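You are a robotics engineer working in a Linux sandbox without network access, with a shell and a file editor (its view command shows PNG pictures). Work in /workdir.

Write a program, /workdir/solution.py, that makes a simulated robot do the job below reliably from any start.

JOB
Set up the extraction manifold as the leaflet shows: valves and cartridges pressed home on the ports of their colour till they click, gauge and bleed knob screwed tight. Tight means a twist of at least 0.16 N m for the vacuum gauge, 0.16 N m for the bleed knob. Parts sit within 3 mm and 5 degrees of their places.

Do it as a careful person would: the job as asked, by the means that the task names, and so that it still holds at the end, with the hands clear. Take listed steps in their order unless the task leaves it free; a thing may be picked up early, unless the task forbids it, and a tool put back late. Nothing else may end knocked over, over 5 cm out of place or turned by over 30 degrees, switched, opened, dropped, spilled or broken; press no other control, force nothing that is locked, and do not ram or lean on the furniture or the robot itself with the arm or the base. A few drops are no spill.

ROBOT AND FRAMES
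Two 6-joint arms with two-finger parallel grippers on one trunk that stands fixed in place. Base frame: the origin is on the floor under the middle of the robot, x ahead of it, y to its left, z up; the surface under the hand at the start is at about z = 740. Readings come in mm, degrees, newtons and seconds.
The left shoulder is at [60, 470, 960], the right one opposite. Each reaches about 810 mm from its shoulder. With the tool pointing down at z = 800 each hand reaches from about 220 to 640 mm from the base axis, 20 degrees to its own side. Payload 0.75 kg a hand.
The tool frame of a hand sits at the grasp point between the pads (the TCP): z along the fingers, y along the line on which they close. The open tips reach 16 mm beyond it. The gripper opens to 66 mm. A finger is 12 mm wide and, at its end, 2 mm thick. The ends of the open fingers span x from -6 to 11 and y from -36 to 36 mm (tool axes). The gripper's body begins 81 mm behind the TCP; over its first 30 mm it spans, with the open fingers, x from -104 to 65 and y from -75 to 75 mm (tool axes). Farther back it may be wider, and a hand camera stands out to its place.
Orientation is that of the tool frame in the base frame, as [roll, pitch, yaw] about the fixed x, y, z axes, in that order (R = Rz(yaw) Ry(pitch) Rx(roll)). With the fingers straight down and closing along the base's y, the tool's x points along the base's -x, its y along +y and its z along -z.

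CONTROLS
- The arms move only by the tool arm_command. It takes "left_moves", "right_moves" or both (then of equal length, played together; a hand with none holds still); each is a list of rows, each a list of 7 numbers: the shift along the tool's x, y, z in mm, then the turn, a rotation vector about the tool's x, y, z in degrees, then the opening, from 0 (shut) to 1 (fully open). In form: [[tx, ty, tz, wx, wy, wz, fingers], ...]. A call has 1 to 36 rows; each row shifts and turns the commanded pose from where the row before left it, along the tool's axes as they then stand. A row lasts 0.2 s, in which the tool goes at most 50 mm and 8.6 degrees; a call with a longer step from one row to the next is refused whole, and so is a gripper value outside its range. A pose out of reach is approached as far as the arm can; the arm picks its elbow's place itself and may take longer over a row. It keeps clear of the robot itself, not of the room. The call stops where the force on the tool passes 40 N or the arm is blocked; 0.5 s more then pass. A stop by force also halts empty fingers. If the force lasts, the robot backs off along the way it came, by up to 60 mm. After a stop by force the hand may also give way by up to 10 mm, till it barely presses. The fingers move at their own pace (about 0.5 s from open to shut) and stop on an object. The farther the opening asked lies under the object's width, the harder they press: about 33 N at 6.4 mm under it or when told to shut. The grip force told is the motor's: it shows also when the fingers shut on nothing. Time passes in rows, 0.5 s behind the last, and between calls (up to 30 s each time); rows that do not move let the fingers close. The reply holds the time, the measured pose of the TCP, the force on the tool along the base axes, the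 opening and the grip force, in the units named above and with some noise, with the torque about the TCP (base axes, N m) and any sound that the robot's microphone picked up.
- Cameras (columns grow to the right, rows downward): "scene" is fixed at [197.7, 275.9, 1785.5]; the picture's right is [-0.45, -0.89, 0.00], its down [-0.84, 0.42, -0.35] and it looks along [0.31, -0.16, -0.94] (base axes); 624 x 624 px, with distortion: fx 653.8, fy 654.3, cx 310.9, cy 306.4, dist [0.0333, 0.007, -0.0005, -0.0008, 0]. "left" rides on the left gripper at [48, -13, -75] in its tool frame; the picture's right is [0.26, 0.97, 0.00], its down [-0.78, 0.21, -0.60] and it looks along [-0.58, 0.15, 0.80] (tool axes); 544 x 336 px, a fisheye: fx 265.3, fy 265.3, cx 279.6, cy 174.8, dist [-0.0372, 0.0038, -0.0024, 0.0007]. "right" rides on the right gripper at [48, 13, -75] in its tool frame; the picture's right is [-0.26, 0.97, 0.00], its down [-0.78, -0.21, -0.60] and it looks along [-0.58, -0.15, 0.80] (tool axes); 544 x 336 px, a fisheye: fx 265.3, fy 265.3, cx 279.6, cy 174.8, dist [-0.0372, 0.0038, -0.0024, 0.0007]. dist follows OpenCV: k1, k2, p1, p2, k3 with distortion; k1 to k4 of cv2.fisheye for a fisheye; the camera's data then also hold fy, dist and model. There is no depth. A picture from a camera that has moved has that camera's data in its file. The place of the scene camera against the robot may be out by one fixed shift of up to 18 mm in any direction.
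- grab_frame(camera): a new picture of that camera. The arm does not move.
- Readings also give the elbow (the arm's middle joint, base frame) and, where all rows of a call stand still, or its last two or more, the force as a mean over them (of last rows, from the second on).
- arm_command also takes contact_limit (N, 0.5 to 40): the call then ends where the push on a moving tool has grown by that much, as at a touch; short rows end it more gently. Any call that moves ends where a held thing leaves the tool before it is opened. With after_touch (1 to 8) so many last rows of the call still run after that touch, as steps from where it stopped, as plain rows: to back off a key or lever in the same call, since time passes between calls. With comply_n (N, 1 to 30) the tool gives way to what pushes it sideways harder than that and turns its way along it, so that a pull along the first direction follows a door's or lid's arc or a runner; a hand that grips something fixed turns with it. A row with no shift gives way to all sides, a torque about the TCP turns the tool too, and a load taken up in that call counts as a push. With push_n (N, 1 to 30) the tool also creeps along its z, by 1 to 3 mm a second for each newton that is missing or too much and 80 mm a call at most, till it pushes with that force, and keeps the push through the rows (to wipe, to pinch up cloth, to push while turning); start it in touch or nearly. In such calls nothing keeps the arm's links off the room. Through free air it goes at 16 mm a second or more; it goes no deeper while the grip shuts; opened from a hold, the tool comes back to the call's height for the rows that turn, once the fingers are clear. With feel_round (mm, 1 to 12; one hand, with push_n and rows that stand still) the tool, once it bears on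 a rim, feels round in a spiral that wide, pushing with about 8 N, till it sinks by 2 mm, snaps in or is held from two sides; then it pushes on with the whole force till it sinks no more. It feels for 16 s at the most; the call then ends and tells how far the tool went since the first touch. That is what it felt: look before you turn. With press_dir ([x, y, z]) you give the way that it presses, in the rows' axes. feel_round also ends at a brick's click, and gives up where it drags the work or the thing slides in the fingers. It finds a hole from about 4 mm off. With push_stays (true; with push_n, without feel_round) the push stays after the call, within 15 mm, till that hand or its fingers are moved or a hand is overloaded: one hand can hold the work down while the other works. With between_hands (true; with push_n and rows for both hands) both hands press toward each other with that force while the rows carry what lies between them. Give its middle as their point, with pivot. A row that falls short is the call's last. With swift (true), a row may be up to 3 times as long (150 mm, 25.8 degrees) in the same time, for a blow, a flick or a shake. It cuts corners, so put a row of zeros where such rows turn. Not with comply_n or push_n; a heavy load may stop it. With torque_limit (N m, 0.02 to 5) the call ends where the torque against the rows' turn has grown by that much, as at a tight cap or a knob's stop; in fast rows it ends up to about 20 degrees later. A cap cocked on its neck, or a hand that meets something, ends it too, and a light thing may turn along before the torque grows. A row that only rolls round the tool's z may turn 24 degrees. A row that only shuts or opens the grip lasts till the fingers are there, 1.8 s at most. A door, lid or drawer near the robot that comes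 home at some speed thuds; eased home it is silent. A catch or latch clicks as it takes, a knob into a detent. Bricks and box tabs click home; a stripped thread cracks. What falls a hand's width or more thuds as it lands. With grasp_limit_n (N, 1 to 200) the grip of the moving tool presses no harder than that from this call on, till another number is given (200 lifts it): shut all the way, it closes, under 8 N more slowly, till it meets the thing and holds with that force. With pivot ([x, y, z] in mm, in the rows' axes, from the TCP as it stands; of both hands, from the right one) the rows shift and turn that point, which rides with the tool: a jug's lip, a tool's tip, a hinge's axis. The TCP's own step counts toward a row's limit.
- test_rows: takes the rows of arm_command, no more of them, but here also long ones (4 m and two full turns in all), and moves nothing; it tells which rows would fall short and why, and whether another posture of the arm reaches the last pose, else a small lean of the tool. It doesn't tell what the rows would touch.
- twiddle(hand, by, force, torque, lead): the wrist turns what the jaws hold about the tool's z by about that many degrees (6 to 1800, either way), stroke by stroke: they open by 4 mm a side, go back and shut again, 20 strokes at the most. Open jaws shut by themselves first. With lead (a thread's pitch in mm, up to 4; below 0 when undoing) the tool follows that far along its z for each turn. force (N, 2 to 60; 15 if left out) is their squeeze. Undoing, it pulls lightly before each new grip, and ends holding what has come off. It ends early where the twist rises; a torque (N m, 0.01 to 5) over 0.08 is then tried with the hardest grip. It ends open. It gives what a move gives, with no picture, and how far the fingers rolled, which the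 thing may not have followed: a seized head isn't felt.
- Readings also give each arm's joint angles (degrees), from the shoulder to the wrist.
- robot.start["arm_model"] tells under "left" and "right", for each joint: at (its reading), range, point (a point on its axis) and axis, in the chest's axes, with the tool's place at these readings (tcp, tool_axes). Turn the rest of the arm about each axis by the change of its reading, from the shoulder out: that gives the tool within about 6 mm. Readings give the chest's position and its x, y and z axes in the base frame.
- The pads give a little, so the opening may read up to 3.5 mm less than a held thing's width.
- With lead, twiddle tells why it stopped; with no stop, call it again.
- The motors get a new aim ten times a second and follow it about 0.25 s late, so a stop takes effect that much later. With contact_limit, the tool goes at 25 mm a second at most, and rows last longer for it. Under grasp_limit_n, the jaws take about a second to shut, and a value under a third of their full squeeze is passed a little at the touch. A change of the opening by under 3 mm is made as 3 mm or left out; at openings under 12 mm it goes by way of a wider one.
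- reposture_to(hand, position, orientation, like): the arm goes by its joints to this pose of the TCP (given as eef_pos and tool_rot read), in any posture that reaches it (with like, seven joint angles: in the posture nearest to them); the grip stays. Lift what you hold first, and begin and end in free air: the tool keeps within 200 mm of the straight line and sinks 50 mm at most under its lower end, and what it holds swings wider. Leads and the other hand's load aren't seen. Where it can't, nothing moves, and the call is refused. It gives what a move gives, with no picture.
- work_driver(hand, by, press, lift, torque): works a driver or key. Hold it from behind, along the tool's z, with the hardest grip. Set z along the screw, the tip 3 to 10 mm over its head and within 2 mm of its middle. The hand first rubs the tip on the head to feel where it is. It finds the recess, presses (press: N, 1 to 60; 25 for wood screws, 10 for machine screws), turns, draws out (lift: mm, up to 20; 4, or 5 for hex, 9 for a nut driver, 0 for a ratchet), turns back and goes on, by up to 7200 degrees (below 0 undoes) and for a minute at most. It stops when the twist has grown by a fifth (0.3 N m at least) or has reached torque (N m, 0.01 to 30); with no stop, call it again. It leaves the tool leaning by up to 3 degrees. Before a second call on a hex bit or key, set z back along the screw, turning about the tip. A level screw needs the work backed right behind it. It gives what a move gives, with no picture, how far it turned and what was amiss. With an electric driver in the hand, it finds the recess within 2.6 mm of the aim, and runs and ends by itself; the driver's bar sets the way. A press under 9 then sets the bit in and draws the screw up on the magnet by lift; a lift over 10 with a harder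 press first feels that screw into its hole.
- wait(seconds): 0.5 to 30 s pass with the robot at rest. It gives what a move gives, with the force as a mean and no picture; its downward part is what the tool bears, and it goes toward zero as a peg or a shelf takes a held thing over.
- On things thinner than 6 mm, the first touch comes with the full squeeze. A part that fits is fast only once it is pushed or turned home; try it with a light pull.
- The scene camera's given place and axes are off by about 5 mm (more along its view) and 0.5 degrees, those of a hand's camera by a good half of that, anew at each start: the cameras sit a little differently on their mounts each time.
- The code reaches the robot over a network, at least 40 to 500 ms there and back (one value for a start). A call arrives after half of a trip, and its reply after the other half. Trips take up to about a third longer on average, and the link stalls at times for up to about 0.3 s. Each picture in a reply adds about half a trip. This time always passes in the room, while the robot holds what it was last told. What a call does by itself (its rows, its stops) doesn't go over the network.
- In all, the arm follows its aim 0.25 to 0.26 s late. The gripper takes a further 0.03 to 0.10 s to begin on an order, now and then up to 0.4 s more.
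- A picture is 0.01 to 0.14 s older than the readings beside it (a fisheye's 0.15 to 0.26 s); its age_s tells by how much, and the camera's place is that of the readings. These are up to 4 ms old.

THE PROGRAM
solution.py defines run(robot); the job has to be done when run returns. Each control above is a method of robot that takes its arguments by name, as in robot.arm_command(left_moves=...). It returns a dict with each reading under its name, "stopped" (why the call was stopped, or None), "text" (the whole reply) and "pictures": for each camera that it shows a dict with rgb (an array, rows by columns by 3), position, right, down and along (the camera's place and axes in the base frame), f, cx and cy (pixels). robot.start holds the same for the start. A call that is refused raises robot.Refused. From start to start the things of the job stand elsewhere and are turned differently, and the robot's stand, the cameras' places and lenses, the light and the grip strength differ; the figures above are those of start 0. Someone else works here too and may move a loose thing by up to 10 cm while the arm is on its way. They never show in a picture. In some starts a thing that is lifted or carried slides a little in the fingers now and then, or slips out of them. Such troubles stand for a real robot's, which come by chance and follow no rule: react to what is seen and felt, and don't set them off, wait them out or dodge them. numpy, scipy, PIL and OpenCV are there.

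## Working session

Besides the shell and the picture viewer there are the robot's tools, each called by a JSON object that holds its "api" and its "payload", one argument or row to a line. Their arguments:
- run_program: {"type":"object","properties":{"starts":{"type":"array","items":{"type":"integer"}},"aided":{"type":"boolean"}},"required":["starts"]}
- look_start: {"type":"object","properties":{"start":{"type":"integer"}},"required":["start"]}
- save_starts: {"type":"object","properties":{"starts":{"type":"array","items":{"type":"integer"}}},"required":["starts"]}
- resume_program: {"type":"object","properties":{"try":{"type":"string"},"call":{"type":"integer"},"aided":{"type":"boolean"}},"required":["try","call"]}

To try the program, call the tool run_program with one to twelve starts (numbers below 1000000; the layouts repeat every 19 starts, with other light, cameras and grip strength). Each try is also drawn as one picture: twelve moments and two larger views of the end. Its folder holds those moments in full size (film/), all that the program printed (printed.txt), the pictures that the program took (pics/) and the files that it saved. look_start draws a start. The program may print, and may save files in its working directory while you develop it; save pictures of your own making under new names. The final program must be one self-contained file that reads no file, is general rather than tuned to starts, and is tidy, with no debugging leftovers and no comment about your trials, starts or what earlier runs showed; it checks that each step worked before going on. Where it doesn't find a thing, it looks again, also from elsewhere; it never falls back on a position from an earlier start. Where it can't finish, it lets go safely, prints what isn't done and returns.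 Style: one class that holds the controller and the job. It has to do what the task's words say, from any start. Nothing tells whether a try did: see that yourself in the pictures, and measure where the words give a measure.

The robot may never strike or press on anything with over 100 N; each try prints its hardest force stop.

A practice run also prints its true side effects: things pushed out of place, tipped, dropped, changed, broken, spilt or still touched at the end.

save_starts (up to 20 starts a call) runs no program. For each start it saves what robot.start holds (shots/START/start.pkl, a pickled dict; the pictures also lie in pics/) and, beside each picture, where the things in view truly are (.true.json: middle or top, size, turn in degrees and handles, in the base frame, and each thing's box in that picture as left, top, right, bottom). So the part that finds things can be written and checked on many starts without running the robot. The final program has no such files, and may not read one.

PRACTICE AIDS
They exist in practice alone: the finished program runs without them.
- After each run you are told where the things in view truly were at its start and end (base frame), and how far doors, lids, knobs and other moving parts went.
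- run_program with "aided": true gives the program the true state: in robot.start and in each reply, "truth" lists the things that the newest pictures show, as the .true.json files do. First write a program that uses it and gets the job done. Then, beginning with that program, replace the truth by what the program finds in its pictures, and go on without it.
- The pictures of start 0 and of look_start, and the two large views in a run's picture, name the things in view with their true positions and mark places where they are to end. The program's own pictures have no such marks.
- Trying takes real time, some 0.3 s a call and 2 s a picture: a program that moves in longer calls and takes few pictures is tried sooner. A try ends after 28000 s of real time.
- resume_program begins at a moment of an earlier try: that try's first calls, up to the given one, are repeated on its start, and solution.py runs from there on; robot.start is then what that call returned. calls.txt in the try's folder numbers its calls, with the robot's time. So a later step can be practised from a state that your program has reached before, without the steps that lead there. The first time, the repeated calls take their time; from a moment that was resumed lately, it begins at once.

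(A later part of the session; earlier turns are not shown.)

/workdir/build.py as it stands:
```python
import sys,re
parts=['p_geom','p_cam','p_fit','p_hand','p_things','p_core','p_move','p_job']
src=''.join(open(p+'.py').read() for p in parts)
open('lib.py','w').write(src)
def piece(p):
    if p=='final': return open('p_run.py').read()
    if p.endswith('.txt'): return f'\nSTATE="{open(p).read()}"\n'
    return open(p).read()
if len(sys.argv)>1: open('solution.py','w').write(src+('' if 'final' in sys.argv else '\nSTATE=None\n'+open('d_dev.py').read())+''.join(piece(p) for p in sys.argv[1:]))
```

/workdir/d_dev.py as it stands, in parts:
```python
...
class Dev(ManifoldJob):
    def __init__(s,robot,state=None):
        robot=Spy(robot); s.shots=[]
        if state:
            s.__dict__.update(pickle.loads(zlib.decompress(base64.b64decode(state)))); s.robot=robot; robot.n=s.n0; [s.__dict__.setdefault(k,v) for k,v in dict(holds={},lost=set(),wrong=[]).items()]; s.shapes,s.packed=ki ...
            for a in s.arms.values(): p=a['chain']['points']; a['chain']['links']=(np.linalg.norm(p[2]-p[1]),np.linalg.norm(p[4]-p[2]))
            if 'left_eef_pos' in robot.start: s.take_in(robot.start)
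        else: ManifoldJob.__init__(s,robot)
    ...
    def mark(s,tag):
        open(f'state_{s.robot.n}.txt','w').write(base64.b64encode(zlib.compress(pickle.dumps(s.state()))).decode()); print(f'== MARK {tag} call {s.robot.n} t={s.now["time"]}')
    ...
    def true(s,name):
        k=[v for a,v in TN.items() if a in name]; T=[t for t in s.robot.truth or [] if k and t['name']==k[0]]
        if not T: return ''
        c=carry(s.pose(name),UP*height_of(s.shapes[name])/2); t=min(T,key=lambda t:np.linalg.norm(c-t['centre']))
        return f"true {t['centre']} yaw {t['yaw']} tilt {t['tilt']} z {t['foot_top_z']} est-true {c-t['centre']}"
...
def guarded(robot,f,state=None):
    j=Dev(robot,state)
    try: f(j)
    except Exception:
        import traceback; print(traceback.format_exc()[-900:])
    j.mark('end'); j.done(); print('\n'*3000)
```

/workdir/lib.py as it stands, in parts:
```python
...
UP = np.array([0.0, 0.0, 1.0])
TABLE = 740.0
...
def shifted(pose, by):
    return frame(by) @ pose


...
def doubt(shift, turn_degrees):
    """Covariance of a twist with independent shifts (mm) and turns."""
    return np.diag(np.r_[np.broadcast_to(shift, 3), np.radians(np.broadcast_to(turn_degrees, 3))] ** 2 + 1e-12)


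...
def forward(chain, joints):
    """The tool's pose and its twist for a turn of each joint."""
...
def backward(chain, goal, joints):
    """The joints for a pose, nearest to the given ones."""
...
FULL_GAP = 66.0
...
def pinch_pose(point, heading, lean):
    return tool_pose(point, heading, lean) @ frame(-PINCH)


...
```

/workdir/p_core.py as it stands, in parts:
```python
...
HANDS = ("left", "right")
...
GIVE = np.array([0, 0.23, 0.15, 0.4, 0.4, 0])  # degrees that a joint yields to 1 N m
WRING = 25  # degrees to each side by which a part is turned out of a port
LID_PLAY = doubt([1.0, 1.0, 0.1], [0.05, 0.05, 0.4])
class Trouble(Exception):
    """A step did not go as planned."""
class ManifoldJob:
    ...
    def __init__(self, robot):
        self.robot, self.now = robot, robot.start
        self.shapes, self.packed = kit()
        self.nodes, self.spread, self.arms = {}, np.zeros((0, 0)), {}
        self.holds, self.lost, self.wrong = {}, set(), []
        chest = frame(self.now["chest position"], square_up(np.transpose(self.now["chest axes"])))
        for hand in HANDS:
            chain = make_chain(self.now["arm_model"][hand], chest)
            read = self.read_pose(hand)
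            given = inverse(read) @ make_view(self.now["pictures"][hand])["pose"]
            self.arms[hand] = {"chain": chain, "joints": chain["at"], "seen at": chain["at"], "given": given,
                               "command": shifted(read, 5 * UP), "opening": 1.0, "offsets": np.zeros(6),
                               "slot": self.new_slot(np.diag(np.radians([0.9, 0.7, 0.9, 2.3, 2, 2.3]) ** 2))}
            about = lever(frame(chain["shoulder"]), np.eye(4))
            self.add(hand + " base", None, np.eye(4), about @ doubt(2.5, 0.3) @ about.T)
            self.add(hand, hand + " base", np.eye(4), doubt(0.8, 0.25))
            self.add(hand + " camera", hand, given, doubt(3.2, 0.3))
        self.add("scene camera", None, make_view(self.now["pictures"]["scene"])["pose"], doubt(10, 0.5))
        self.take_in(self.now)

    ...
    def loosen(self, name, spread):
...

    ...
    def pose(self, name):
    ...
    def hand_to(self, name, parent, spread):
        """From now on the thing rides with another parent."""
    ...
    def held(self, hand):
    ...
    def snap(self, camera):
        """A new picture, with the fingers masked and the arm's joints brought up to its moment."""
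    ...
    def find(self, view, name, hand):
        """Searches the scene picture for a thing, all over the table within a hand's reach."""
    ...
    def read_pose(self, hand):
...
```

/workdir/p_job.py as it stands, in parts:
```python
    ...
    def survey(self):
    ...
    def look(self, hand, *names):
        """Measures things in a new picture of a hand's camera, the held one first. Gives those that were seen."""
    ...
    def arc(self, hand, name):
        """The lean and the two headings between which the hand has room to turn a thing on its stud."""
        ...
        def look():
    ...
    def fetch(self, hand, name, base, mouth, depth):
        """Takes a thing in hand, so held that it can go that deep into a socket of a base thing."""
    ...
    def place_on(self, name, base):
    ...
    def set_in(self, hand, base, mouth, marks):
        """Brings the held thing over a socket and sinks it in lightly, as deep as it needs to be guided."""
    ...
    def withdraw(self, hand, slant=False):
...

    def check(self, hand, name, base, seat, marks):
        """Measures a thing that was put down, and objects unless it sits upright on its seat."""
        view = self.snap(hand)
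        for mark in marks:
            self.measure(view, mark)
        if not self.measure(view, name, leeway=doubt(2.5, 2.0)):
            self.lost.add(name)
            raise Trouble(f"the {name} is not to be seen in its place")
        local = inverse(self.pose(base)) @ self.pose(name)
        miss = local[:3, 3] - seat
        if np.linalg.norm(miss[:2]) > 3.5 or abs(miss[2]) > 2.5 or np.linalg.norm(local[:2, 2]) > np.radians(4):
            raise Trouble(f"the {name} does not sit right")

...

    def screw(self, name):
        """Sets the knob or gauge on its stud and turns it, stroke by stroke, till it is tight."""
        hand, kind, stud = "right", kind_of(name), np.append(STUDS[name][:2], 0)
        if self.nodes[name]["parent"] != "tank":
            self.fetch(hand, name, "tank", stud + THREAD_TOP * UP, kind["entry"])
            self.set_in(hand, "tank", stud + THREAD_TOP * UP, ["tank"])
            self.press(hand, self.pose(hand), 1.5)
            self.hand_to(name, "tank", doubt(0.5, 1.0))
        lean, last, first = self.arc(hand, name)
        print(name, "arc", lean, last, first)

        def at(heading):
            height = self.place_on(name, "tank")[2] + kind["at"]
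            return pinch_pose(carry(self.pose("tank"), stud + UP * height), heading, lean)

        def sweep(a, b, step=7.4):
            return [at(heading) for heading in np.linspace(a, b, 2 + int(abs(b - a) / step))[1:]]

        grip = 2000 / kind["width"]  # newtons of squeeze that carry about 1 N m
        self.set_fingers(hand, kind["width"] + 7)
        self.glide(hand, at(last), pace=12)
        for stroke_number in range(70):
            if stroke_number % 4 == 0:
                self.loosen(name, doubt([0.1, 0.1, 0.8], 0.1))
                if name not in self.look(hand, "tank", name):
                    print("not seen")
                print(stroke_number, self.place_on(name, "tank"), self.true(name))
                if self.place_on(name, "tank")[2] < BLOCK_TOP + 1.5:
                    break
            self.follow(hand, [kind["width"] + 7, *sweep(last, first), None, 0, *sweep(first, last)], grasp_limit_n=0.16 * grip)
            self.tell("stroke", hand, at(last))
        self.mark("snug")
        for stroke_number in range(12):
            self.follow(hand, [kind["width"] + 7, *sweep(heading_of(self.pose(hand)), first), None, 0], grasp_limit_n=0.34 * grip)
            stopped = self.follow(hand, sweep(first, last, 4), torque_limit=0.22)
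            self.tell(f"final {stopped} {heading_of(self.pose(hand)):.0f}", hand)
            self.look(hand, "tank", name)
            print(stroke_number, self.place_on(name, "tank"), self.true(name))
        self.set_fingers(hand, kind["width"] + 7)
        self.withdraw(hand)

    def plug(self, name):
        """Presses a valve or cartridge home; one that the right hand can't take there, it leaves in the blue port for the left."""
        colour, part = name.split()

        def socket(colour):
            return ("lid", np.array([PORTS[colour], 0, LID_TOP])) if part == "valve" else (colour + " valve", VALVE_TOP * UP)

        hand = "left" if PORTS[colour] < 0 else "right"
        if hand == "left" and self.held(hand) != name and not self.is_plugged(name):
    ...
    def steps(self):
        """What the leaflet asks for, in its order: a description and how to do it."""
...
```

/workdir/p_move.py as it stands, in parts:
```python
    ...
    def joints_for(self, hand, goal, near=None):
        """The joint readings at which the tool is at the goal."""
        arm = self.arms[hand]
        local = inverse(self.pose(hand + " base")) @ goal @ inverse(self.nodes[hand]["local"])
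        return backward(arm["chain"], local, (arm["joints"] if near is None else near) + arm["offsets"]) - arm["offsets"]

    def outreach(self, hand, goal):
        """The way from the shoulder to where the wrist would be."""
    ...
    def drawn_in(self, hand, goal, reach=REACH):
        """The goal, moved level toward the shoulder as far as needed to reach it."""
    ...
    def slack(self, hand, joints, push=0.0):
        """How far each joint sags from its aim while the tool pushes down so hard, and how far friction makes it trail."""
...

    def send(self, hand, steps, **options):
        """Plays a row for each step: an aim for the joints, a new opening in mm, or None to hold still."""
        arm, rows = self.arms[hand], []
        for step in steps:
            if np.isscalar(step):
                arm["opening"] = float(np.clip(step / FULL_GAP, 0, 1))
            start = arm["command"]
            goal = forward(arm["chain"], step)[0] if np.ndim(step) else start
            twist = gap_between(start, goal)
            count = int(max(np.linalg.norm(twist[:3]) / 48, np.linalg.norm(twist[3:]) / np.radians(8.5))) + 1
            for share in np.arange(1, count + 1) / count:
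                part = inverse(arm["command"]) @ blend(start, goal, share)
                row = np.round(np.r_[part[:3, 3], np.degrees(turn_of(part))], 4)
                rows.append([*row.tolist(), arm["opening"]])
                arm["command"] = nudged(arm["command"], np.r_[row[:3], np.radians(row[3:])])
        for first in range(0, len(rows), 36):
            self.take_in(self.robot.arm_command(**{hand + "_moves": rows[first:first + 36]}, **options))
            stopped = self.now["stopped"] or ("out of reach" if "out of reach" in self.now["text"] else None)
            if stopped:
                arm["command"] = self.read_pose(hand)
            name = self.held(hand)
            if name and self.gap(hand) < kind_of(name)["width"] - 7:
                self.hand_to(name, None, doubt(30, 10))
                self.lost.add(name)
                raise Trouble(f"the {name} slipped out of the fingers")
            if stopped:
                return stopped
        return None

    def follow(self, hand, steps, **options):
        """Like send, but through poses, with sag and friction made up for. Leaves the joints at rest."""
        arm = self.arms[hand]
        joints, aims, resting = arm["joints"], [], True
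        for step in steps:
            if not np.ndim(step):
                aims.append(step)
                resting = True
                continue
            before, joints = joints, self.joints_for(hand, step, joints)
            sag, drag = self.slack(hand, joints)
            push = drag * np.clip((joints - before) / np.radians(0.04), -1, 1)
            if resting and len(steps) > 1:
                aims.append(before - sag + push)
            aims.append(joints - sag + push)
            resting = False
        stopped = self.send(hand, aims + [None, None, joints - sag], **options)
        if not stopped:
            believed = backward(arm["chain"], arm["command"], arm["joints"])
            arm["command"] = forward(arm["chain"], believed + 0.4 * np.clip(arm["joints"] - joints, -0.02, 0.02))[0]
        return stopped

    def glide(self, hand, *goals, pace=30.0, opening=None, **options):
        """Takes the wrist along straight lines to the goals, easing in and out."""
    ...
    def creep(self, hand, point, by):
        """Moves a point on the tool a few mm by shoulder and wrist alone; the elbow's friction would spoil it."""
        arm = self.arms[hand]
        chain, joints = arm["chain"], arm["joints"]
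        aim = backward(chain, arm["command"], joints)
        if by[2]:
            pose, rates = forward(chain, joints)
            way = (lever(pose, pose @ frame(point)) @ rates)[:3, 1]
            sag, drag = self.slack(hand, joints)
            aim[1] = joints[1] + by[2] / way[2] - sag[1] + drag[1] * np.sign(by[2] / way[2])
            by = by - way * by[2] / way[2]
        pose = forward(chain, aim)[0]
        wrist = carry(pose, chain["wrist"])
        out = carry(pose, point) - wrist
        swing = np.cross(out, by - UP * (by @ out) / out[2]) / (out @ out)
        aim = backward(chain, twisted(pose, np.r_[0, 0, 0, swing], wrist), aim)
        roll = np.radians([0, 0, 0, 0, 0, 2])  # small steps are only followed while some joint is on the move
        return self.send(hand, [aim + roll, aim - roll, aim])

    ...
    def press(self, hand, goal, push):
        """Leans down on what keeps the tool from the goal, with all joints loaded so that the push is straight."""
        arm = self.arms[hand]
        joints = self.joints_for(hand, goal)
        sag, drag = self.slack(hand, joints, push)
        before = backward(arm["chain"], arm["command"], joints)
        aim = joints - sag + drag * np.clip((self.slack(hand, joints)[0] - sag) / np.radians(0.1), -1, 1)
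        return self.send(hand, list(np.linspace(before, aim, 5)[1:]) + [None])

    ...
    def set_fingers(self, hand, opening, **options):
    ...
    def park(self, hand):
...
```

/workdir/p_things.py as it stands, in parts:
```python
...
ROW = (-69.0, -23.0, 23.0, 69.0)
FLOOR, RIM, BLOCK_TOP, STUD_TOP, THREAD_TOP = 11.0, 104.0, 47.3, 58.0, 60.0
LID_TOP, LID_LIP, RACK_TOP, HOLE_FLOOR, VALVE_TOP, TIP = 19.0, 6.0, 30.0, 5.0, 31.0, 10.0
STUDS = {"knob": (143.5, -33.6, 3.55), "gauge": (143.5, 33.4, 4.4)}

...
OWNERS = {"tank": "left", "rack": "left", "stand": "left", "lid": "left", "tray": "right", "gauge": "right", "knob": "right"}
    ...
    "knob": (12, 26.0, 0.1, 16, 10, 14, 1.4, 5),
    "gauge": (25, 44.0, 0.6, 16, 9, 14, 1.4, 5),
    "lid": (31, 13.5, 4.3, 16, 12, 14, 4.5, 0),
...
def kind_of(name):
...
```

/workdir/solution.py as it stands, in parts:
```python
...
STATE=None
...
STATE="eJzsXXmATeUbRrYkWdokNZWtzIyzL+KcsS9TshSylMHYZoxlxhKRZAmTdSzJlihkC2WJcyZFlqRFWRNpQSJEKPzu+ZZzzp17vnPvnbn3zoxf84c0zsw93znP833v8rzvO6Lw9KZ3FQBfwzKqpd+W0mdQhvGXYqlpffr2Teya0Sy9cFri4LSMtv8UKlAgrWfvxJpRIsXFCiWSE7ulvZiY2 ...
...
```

```bash
cd /workdir && python3 - <<'E'
s=open('p_move.py').read()
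s=s.replace('''    def send(self, hand, steps, **options):''','''    def aim(self, hand):
        """Where the motors are told to be; a stop leaves them an offset that bears the arm's weight."""
        arm = self.arms[hand]
        return backward(arm["chain"], arm["command"], arm["joints"]) + arm["bias"]

    def send(self, hand, steps, **options):''')
s=s.replace('''goal = forward(arm["chain"], step)[0] if np.ndim(step) else start''','''goal = forward(arm["chain"], step - arm["bias"])[0] if np.ndim(step) else start''')
s=s.replace('''            if stopped:
                arm["command"] = self.read_pose(hand)
''','''            if stopped:
                arm["command"], arm["bias"] = self.read_pose(hand), -self.slack(hand, arm["joints"])[0]
''')
s=s.replace('''    def follow(self, hand, steps, **options):
        """Like send, but through poses, with sag and friction made up for. Leaves the joints at rest."""''','''    def follow(self, hand, steps, relax=True, **options):
        """Like send, but through poses, with sag and friction made up for. Learns from what the end misses by."""''')
s=s.replace("aims + [None, None, joints - sag], **options)","aims + [None, None, joints - sag][:3 if relax else 1], **options)")
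s=s.replace('''        aim = backward(chain, arm["command"], joints)
''','''        aim = self.aim(hand)
''')
s=s.replace('''        arm = self.arms[hand]
        joints = self.joints_for(hand, goal)
        sag, drag = self.slack(hand, joints, push)
        before = backward(arm["chain"], arm["command"], joints)
''','''        joints = self.joints_for(hand, goal)
        sag, drag = self.slack(hand, joints, push)
''').replace("np.linspace(before, aim, 5)","np.linspace(self.aim(hand), aim, 5)")
open('p_move.py','w').write(s)
s=open('p_core.py').read()
s=s.replace('''"opening": 1.0, "offsets": np.zeros(6),''','''"bias": np.zeros(6), "opening": 1.0, "offsets": np.zeros(6),''')
open('p_core.py','w').write(s)
s=open('d_dev.py').read()
s=s.replace("for a in s.arms.values(): p=","for a in s.arms.values(): a.setdefault('bias',np.zeros(6)); p=")
open('d_dev.py','w').write(s)
s=open('p_things.py').read()
s=s.replace('"gauge": (25, 44.0, 0.6, 16, 9, 14, 1.4, 5)','"gauge": (23, 44.0, 0.6, 16, 9, 14, 4.5, 5)').replace('"knob": (143.5, -33.6, 3.55), "gauge": (143.5, 33.4, 4.4)','"knob": (143.5, -33.3, 3.55), "gauge": (143.5, 33.0, 4.4)')
s=s.replace("FLOOR, RIM, BLOCK_TOP, STUD_TOP, THREAD_TOP = 11.0, 104.0, 47.3, 58.0, 60.0","FLOOR, RIM, BLOCK_TOP, THREAD_FOOT, STUD_TOP, THREAD_TOP = 11.0, 104.0, 47.3, 49.5, 58.0, 60.0")
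open('p_things.py','w').write(s)

s=open('p_job.py').read()
a,b=s.index("    def screw(self"),s.index("    def plug(self")
s=s[:a]+'''    def screw(self, name):
        """Sets the knob or gauge on its stud and turns it, stroke by stroke, till it stands against the slipping pads."""
        hand, kind, mouth = "right", kind_of(name), np.append(STUDS[name][:2], THREAD_TOP)
        if self.nodes[name]["parent"] != "tank":
            self.fetch(hand, name, "tank", mouth, kind["entry"])
            self.set_in(hand, "tank", mouth, ["tank"])
            self.press(hand, self.pose(hand), 0)
            self.hand_to(name, "tank", doubt([0.5, 0.5, 1.5], 1.0))
        lean, last, first = self.arc(hand, name)
        gap, twists = kind["width"] + 7, []

        def at(heading):
            return pinch_pose(self.pose(name)[:3, 3] + UP * kind["at"], heading, lean)

        def sweep(a, b):
            return [at(heading) for heading in np.linspace(a, b, 2 + int(abs(b - a) / 7.4))[1:]]

        def height():
            self.loosen("tank", doubt([0.3, 0.3, 0], [0, 0, 0.1]))
            self.loosen(name, doubt([0.15, 0.15, 0.8], 0.2))
            if name not in self.look(hand, "tank", name):
                self.check(hand, name, "tank", mouth, ["tank"], 12)
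            return self.place_on(name, "tank")[2]

        self.set_fingers(hand, gap)
        self.glide(hand, at(last), pace=12)
        for count in range(int(3300 / (first - last))):
            if count % 4 == 0:
                print(count, height(), self.true(name))
            self.follow(hand, [gap, *sweep(last, first), None, 0, *sweep(first, last)], relax=False,
                        grasp_limit_n=1000 * SLIP_TWIST / (PAD_FRICTION * kind["width"]))
            way = self.read_pose(hand)[:3, 2]
            twists.append(self.now[hand + "_wrist_torque"] @ way / way[2])
            print("twist", lean, last, first, round(twists[-1], 2), self.now[hand + "_grasp_force"], self.now[hand + "_wrist_torque"])
            if count > 5 and min(twists[-3:]) - np.median(twists[:12]) > TIGHT and height() < THREAD_FOOT + 2:
                break
        else:
            raise Trouble(f"the {name} does not get tight")
        self.set_fingers(hand, gap)
        self.withdraw(hand)

'''+s[b:]
s=s.replace('''    def check(self, hand, name, base, seat, marks):''','''    def check(self, hand, name, base, seat, marks, rise=2.5):''').replace("abs(miss[2]) > 2.5 or","abs(miss[2]) > rise or")
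s+='''
    def recover(self):
        """After trouble: takes the hands up and clear, and looks for whatever is missing."""
        for hand in HANDS:
            if self.pose(hand)[2, 3] < TABLE + 240:
                if not self.held(hand):
                    self.set_fingers(hand, min(self.gap(hand) + 8, FULL_GAP))
                self.glide(hand, self.drawn_in(hand, shifted(self.pose(hand), 60 * UP)), pace=8)
        for name in sorted(self.lost):
            for hand in HANDS:
                self.park(hand)
            if name not in OWNERS or not self.find(self.snap("scene"), name, OWNERS[name]):
                raise Trouble(f"the {name} was not found")
            self.lost.remove(name)

    def attempt(self, action, *arguments):
        for tries_left in (3, 2, 1, 0):
            try:
                self.recover() if tries_left < 3 else None
                return action(*arguments)
            except Trouble as trouble:
                print(f"Trouble: {trouble}.")
                if not tries_left:
                    raise
'''
open('p_job.py','w').write(s)
s=open('p_core.py').read()
s=s.replace("WRING = 25","TIGHT, SLIP_TWIST, PAD_FRICTION = 0.16, 0.31, 0.5  # N m asked for, and N m at which the pads are to slip\nWRING = 25")
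open('p_core.py','w').write(s)
E
cat > xall.py <<'E'
def job(j):
    if not STATE: j.survey(); j.k=0; j.mark('surveyed')
    for text,*action in j.steps()[j.k:]:
        j.attempt(*action); j.k+=1; j.mark(text)
    for h in HANDS: j.park(h)
    j.snap('scene')
def run(robot): guarded(robot,job,STATE)
E
python3 build.py xall.py
```

```text
(no output)
```

{"api": "run_program", "payload": {
  "starts": [0],
  "aided": true
}}

```text
start 0: the program ran to its end; ended at 438 s after 235 calls; force stops 0; side effects: none; picture: runs/031_start0/film.png
truly, at the start (base frame, mm): vial rack middle [391.0, 325.0, 781.0], turned -103.0 degrees; amber vial middle [555.0, 358.0, 782.0], turned -115.0 degrees; amber vial middle [536.0, 317.0, 782.0], turned -115.0 degrees; amber vial middle [517.0, 275.0, 782.0], turned -115.0 degrees; amber vial middle [497.0, 233.0, 782.0], turned -115.0 degrees; manifold lid middle [739.0, 365.0, 760.0], turned -97.0 degrees; flow valve middle [463.0, -269.0, 764.0], turned -110.0 degrees; flow valve middle [495.0, -183.0, 764.0], turned -110.0 degrees; flow valve middle [447.0, -312.0, 764.0], turned -110.0 degrees; flow valve middle [479.0, -226.0, 764.0], turned -110.0 degrees; extraction cartridge middle [526.0, -243.0, 786.0], turned -110.0 degrees; extraction cartridge middle [494.0, -329.0, 787.0], turned -110.0 degrees; extraction cartridge middle [542.0, -200.0, 786.0], turned -110.0 degrees; extraction cartridge middle [510.0, -286.0, 787.0], turned -110.0 degrees; vacuum gauge middle [613.0, -227.0, 757.0], turned -79.0 degrees; bleed knob middle [661.0, -311.0, 750.0], turned -106.0 degrees
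truly, at the end (base frame, mm): vial rack middle [537.0, 69.0, 792.0], turned -90.0 degrees; amber vial middle [537.0, -7.0, 792.0], turned -120.0 degrees; amber vial middle [537.0, 34.0, 792.0], turned -166.0 degrees; amber vial middle [537.0, 104.0, 792.0], turned -124.0 degrees; amber vial middle [497.0, 233.0, 782.0], turned -114.0 degrees; manifold lid middle [739.0, 365.0, 760.0], turned -97.0 degrees; flow valve middle [463.0, -269.0, 764.0], turned -110.0 degrees; flow valve middle [495.0, -183.0, 764.0], turned -110.0 degrees; flow valve middle [447.0, -312.0, 764.0], turned -110.0 degrees; flow valve middle [479.0, -226.0, 764.0], turned -110.0 degrees; extraction cartridge middle [526.0, -243.0, 786.0], turned -110.0 degrees; extraction cartridge middle [494.0, -329.0, 787.0], turned -110.0 degrees; extraction cartridge middle [542.0, -200.0, 786.0], turned -110.0 degrees; extraction cartridge middle [510.0, -286.0, 787.0], turned -110.0 degrees; vacuum gauge middle [613.0, -227.0, 757.0], turned -79.0 degrees; bleed knob middle [661.0, -311.0, 750.0], turned -106.0 degrees
```

```bash
cd /workdir; grep -v '^$' runs/031_start0/printed.txt | grep -vE ': ok ' | cut -c1-170 | head -150
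```

```text
== MARK surveyed call 13 t=24.0
plan rack {'at': 73.0, 'width': 16.0, 'weight': 2.5, 'lean': 20.0, 'spare': 12.0, 'hover': 13.0, 'entry': 5.0, 'push': 0.0, 'from': 59.9, 'to': -30.0, 'score': 10.3}
== MARK rack into the tank call 69 t=146.2
plan vial 1 {'at': 64.0, 'width': 22.0, 'weight': 0.2, 'lean': 28.0, 'spare': 10.0, 'hover': 14.0, 'entry': 4.0, 'push': 3.0, 'from': 84.7, 'to': -35.0, 'score': 1.6}
  [95] left  rack: FAIL 0.32/19/s0 [0. 0. 0.] [0. 0. 0.] true [535.0, 70.0, 792.0] yaw -90.0 tilt 0 z [751.0, 833.0] est-true [-0.5  2.8 -0.9]
== MARK vial 1 into the rack call 103 t=206.2
plan vial 2 {'at': 64.0, 'width': 22.0, 'weight': 0.2, 'lean': 28.0, 'spare': 10.0, 'hover': 14.0, 'entry': 4.0, 'push': 3.0, 'from': 79.8, 'to': -85.0, 'score': 6.4}
  [120] left  rack: FAIL 0.12/5/s0 [0. 0. 0.] [0. 0. 0.] true [536.0, 70.0, 792.0] yaw -90.0 tilt 0 z [751.0, 833.0] est-true [-1.4  2.7 -0.8]
  [122] left  rack: FAIL 0.16/7/s0 [0. 0. 0.] [0. 0. 0.] true [536.0, 70.0, 792.0] yaw -90.0 tilt 0 z [751.0, 833.0] est-true [-1.3  2.7 -0.8]
  [124] left  rack: FAIL 0.20/10/s0 [0. 0. 0.] [0. 0. 0.] true [536.0, 70.0, 792.0] yaw -90.0 tilt 0 z [751.0, 833.0] est-true [-1.3  2.7 -0.8]
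  [126] left  rack: FAIL 0.10/5/s0 [0. 0. 0.] [0. 0. 0.] true [536.0, 70.0, 792.0] yaw -90.0 tilt 0 z [751.0, 833.0] est-true [-1.2  2.8 -0.8]
  [138] left  rack: FAIL 0.00/0/s0 [0. 0. 0.] [0. 0. 0.] true [535.0, 71.0, 792.0] yaw -91.0 tilt 0 z [751.0, 833.0] est-true [-0.2  1.8 -0.8]
Trouble: the vial 2 does not sit right.
plan vial 2 {'at': 64.0, 'width': 22.0, 'weight': 0.2, 'lean': 28.0, 'spare': 10.0, 'hover': 14.0, 'entry': 4.0, 'push': 3.0, 'from': 79.6, 'to': -85.0, 'score': 1.8}
  [156] left  vial 2: FAIL 0.50/23/s0 [0. 0. 0.] [0. 0. 0.] true [537.0, 35.0, 792.0] yaw -165.0 tilt 0 z [756.0, 828.0] est-true [-1.2  4.5 -0. ]
  [168] left  rack: FAIL 0.48/22/s1 [0. 0. 0.] [0. 0. 0.] true [536.0, 71.0, 792.0] yaw -90.0 tilt 0 z [751.0, 833.0] est-true [-1.2  1.6 -0.9]
  [170] left  rack: FAIL 0.23/10/s0 [0. 0. 0.] [0. 0. 0.] true [536.0, 71.0, 792.0] yaw -90.0 tilt 0 z [751.0, 833.0] est-true [-1.2  1.7 -0.9]
  [172] left  rack: FAIL 0.23/11/s0 [0. 0. 0.] [0. 0. 0.] true [536.0, 71.0, 792.0] yaw -90.0 tilt 0 z [751.0, 833.0] est-true [-1.1  1.6 -0.9]
  [174] left  rack: FAIL 0.15/8/s0 [0. 0. 0.] [0. 0. 0.] true [536.0, 71.0, 792.0] yaw -90.0 tilt 0 z [751.0, 833.0] est-true [-1.1  1.6 -0.9]
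  [185] left  rack: FAIL 0.09/4/s0 [0. 0. 0.] [0. 0. 0.] true [536.0, 72.0, 792.0] yaw -90.0 tilt 0 z [751.0, 833.0] est-true [-1.1  0.6 -0.9]
== MARK vial 2 into the rack call 193 t=357.5
plan vial 3 {'at': 64.0, 'width': 22.0, 'weight': 0.2, 'lean': 16.0, 'spare': 10.0, 'hover': 14.0, 'entry': 4.0, 'push': 3.0, 'from': 89.7, 'to': -35.0, 'score': 11.3}
  [223] left  rack: FAIL 0.35/28/s0 [0. 0. 0.] [0. 0. 0.] true [536.0, 70.0, 792.0] yaw -90.0 tilt 0 z [751.0, 833.0] est-true [-1.   2.6 -0.9]
  [231] left  vial 3: FAIL 0.58/41/s2 0.61/43/s1 [0. 0. 0.] [0. 0. 0.] true [537.0, 104.0, 792.0] yaw -124.0 tilt 0 z [756.0, 828.0] est-true [0.2 2.5 0.2]
Trouble: the vial 3 is not to be seen in its place.
Trouble: the vial 3 was not found.
Trouble: the vial 3 was not found.
Trouble: the vial 3 was not found.
Traceback (most recent call last):
  File "solution.py", line 1461, in guarded
    try: f(j)
         ~^^^
  File "solution.py", line 1468, in job
    j.attempt(*action); j.k+=1; j.mark(text)
    ~~~~~~~~~^^^^^^^^^
  File "solution.py", line 1388, in attempt
    self.recover() if tries_left < 3 else None
    ~~~~~~~~~~~~^^
  File "solution.py", line 1382, in recover
    raise Trouble(f"the {name} was not found")
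<run_path>.Trouble: the vial 3 was not found
== MARK end call 235 t=437.4
```

```bash
cd /workdir && ls && wc -l p_*.py d_dev.py xall.py build.py && cat build.py && cat p_geom.py p_cam.py
```

```text
G.pkl
ba.py
build.py
d_dev.py
dv.py
fits.pkl
lag.pkl
lib.py
m_dev.py
mounts.pkl
old
p_cam.py
p_core.py
p_fit.py
p_geom.py
p_hand.py
p_job.py
p_move.py
p_things.py
pics
runs
shots
show.py
solution.py
start0
t1.py
t10.py
t11.py
t12.py
t13.py
t14.py
t15.py
t16.py
t17.py
t18.py
t19.py
t2.py
t20.py
t21.py
t22.py
t23.py
t24.py
t25.py
t26.py
t27.py
t28.py
t3.py
t30.py
t4.py
t5.py
t6.py
t7.py
t8.py
t9.py
t_ortho.py
v
vz.py
x1.py
x10.py
x11.py
x12.py
x13.py
x14.py
x15.py
x2.py
x3.py
x4.py
x5.py
x6.py
x7.py
x8.py
x9.py
xall.py
xbase.py
   64 p_cam.py
  219 p_core.py
  216 p_fit.py
  144 p_geom.py
   81 p_hand.py
  367 p_job.py
  191 p_move.py
  111 p_things.py
   69 d_dev.py
    7 xall.py
    9 build.py
 1478 total
import sys,re
parts=['p_geom','p_cam','p_fit','p_hand','p_things','p_core','p_move','p_job']
src=''.join(open(p+'.py').read() for p in parts)
open('lib.py','w').write(src)
def piece(p):
    if p=='final': return open('p_run.py').read()
    if p.endswith('.txt'): return f'\nSTATE="{open(p).read()}"\n'
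    return open(p).read()
if len(sys.argv)>1: open('solution.py','w').write(src+('' if 'final' in sys.argv else '\nSTATE=None\n'+open('d_dev.py').read())+''.join(piece(p) for p in sys.argv[1:]))
import itertools

import cv2
import numpy as np
from scipy.spatial.transform import Rotation

UP = np.array([0.0, 0.0, 1.0])
TABLE = 740.0


# ---------------------------------------------------------------- poses (4 x 4, mm)

def unit(v):
    v = np.asarray(v, float)
    return v / np.maximum(np.linalg.norm(v, axis=-1, keepdims=True), 1e-12)


def frame(place=(0, 0, 0), axes=np.eye(3)):
    pose = np.eye(4)
    pose[:3, :3], pose[:3, 3] = axes, place
    return pose


def turn(vector):
    return cv2.Rodrigues(np.asarray(vector, float))[0]


def turn_of(axes):
    return Rotation.from_matrix(axes[:3, :3]).as_rotvec()


def upright(place, yaw=0.0):
    return frame(place, turn(UP * np.radians(yaw)))


def yaw_of(pose):
    return float(np.degrees(np.arctan2(pose[1, 0], pose[0, 0])))


def wrap(angle, period=360.0):
    return (angle + period / 2) % period - period / 2


def inverse(pose):
    return frame(-pose[:3, :3].T @ pose[:3, 3], pose[:3, :3].T)


def carry(pose, points):
    return np.asarray(points, float) @ pose[:3, :3].T + pose[:3, 3]


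def shifted(pose, by):
    return frame(by) @ pose


def twisted(pose, twist, about):
    """The pose shifted by twist[:3] and turned by twist[3:] round a point."""
    axes = turn(twist[3:])
    return frame(about + twist[:3] - axes @ about, axes) @ pose


def gap_between(a, b):
    """The twist that takes pose a to pose b, round a's origin."""
    return np.r_[b[:3, 3] - a[:3, 3], turn_of(b[:3, :3] @ a[:3, :3].T)]


def nudged(pose, twist):
    """The pose moved by a twist given in its own axes."""
    return pose @ frame(twist[:3], turn(twist[3:]))


def lever(a, b):
    """Takes a twist round pose a's origin to the same twist round pose b's origin."""
    matrix = np.eye(6)
    matrix[:3, 3:] = np.cross(np.eye(3), b[:3, 3] - a[:3, 3]).T
    return matrix


def spin(pose):
    """Takes a twist in the pose's own axes to the outer axes."""
    return np.kron(np.eye(2), pose[:3, :3])


def blend(a, b, share):
    return twisted(a, gap_between(a, b) * share, a[:3, 3])


def tool_pose(place, heading, lean):
    """A tool with a level closing line that leans from straight down toward a heading."""
    heading, lean = np.radians([heading, lean])
    z = np.array([np.sin(lean) * np.cos(heading), np.sin(lean) * np.sin(heading), -np.cos(lean)])
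    y = np.array([-np.sin(heading), np.cos(heading), 0.0])
    return frame(place, np.stack([np.cross(y, z), y, z], 1))


def heading_of(tool):
    return float(np.degrees(np.arctan2(-tool[0, 1], tool[1, 1])))


def square_up(axes):
    u, _, v = np.linalg.svd(np.asarray(axes, float))
    return u @ v


def doubt(shift, turn_degrees):
    """Covariance of a twist with independent shifts (mm) and turns."""
    return np.diag(np.r_[np.broadcast_to(shift, 3), np.radians(np.broadcast_to(turn_degrees, 3))] ** 2 + 1e-12)


# ---------------------------------------------------------------- an arm's joints (radians)

def make_chain(model, chest):
    real = [0, 1, 3, 4, 5, 6]
    points = carry(chest, np.array(model["point"])[real])
    tool = chest @ frame(model["tcp"], square_up(np.array(model["tool_axes"]).T))
    return {"real": real, "at": np.radians(model["at"])[real], "range": np.radians(model["range"])[real],
            "points": points, "axes": unit(np.array(model["axis"])[real]) @ chest[:3, :3].T, "tool": tool,
            "shoulder": points[1], "wrist": carry(inverse(tool), points[4]),
            "links": (np.linalg.norm(points[2] - points[1]), np.linalg.norm(points[4] - points[2]))}


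def forward(chain, joints):
    """The tool's pose and its twist for a turn of each joint."""
    pose, axes, points = np.eye(4), [], []
    for axis, point, angle in zip(chain["axes"], chain["points"], joints - chain["at"]):
        axes.append(pose[:3, :3] @ axis)
        points.append(carry(pose, point))
        swing = turn(axis * angle)
        pose = pose @ frame(point - swing @ point, swing)
    pose = pose @ chain["tool"]
    return pose, np.vstack([np.cross(axes, pose[:3, 3] - np.array(points)).T, np.transpose(axes)])


def backward(chain, goal, joints):
    """The joints for a pose, nearest to the given ones."""
    scale = np.array([1, 1, 1, 150, 150, 150.0])
    for _ in range(40):
        pose, rates = forward(chain, joints)
        miss, rates = gap_between(pose, goal) * scale, rates * scale[:, None]
        if np.abs(miss).max() < 2e-3:
            break
        step = np.linalg.solve(rates.T @ rates + 4 * np.eye(6), rates.T @ miss)
        joints = joints + step / max(1.0, np.abs(step).max() / 0.3)
    return joints


# ---------------------------------------------------------------- pictures

def make_view(picture):
    """A picture made ready for measuring: lens, given pose and colours with the cast taken out."""
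    rgb = picture["rgb"].astype(np.float32)
    light = rgb.mean(2)
    plain = (light > np.percentile(light, 60)) & (np.ptp(rgb, axis=2) < 0.35 * light) & (light < 250)
    grey = np.median(rgb[plain], 0) if plain.sum() > 500 else rgb.mean((0, 1)) + 1
    axes = square_up(np.stack([picture["right"], picture["down"], picture["along"]], 1))
    return {"image": rgb / grey.astype(np.float32), "rgb": picture["rgb"],
            "pose": frame(picture["position"], axes), "fisheye": picture.get("model") == "fisheye",
            "f": np.array([picture["f"], picture.get("fy", picture["f"])]),
            "centre": np.array([picture["cx"], picture["cy"]]),
            "dist": np.array(picture.get("dist", np.zeros(5)), float),
            "free": np.ones(light.shape, bool)}


def project(view, points):
    """Pixels of points given in the camera's frame."""
    xy, z, k = points[..., :2], points[..., 2:], view["dist"]
    if view["fisheye"]:
        r = np.maximum(np.linalg.norm(xy, axis=-1, keepdims=True), 1e-9)
        a = np.arctan2(r, z)
        a2 = np.minimum(a * a, 2.5)
        flat = xy / r * a * (1 + a2 * (k[0] + a2 * (k[1] + a2 * (k[2] + a2 * k[3]))))
    else:
        p = xy / np.maximum(z, 1e-3)
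        x, y = p[..., 0], p[..., 1]
        r2 = np.minimum(x * x + y * y, 3.0)
        flat = p * (1 + r2 * (k[0] + r2 * (k[1] + r2 * k[4])))[..., None] + np.stack(
            [2 * k[2] * x * y + k[3] * (r2 + 2 * x * x), k[2] * (r2 + 2 * y * y) + 2 * k[3] * x * y], -1)
    return flat * view["f"] + view["centre"]


def sight(view, pixels):
    """Unit rays, in the camera's frame, through pixels."""
    flat = (np.asarray(pixels, float) - view["centre"]) / view["f"]
    guess = flat.copy()
    for _ in range(8):
        if view["fisheye"]:
            a = np.maximum(np.linalg.norm(guess, axis=-1, keepdims=True), 1e-9)
            rays = np.concatenate([guess / a * np.sin(a), np.cos(a)], -1)
        else:
            rays = unit(np.concatenate([guess, np.ones_like(guess[..., :1])], -1))
        guess += flat - (project(view, rays) - view["centre"]) / view["f"]
    return rays


def sample(image, pixels):
    shape = pixels.shape[:-1]
    flat = pixels.reshape(-1, 2).astype(np.float32)
    grid = np.zeros((-(-max(len(flat), 1) // 1024) * 1024, 2), np.float32)
    grid[:len(flat)] = flat
    values = cv2.remap(image, grid.reshape(-1, 1024, 2), None, cv2.INTER_LINEAR, borderMode=cv2.BORDER_REPLICATE)
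    return values.reshape(len(grid), -1)[:len(flat)].reshape(shape + image.shape[2:])


def is_free(view, pixels):
    rows, columns = view["free"].shape
    u, v = np.rint(pixels[..., 0]).astype(int), np.rint(pixels[..., 1]).astype(int)
    inside = (u > 1) & (u < columns - 2) & (v > 1) & (v < rows - 2)
    return inside & view["free"][np.clip(v, 0, rows - 1), np.clip(u, 0, columns - 1)]
```

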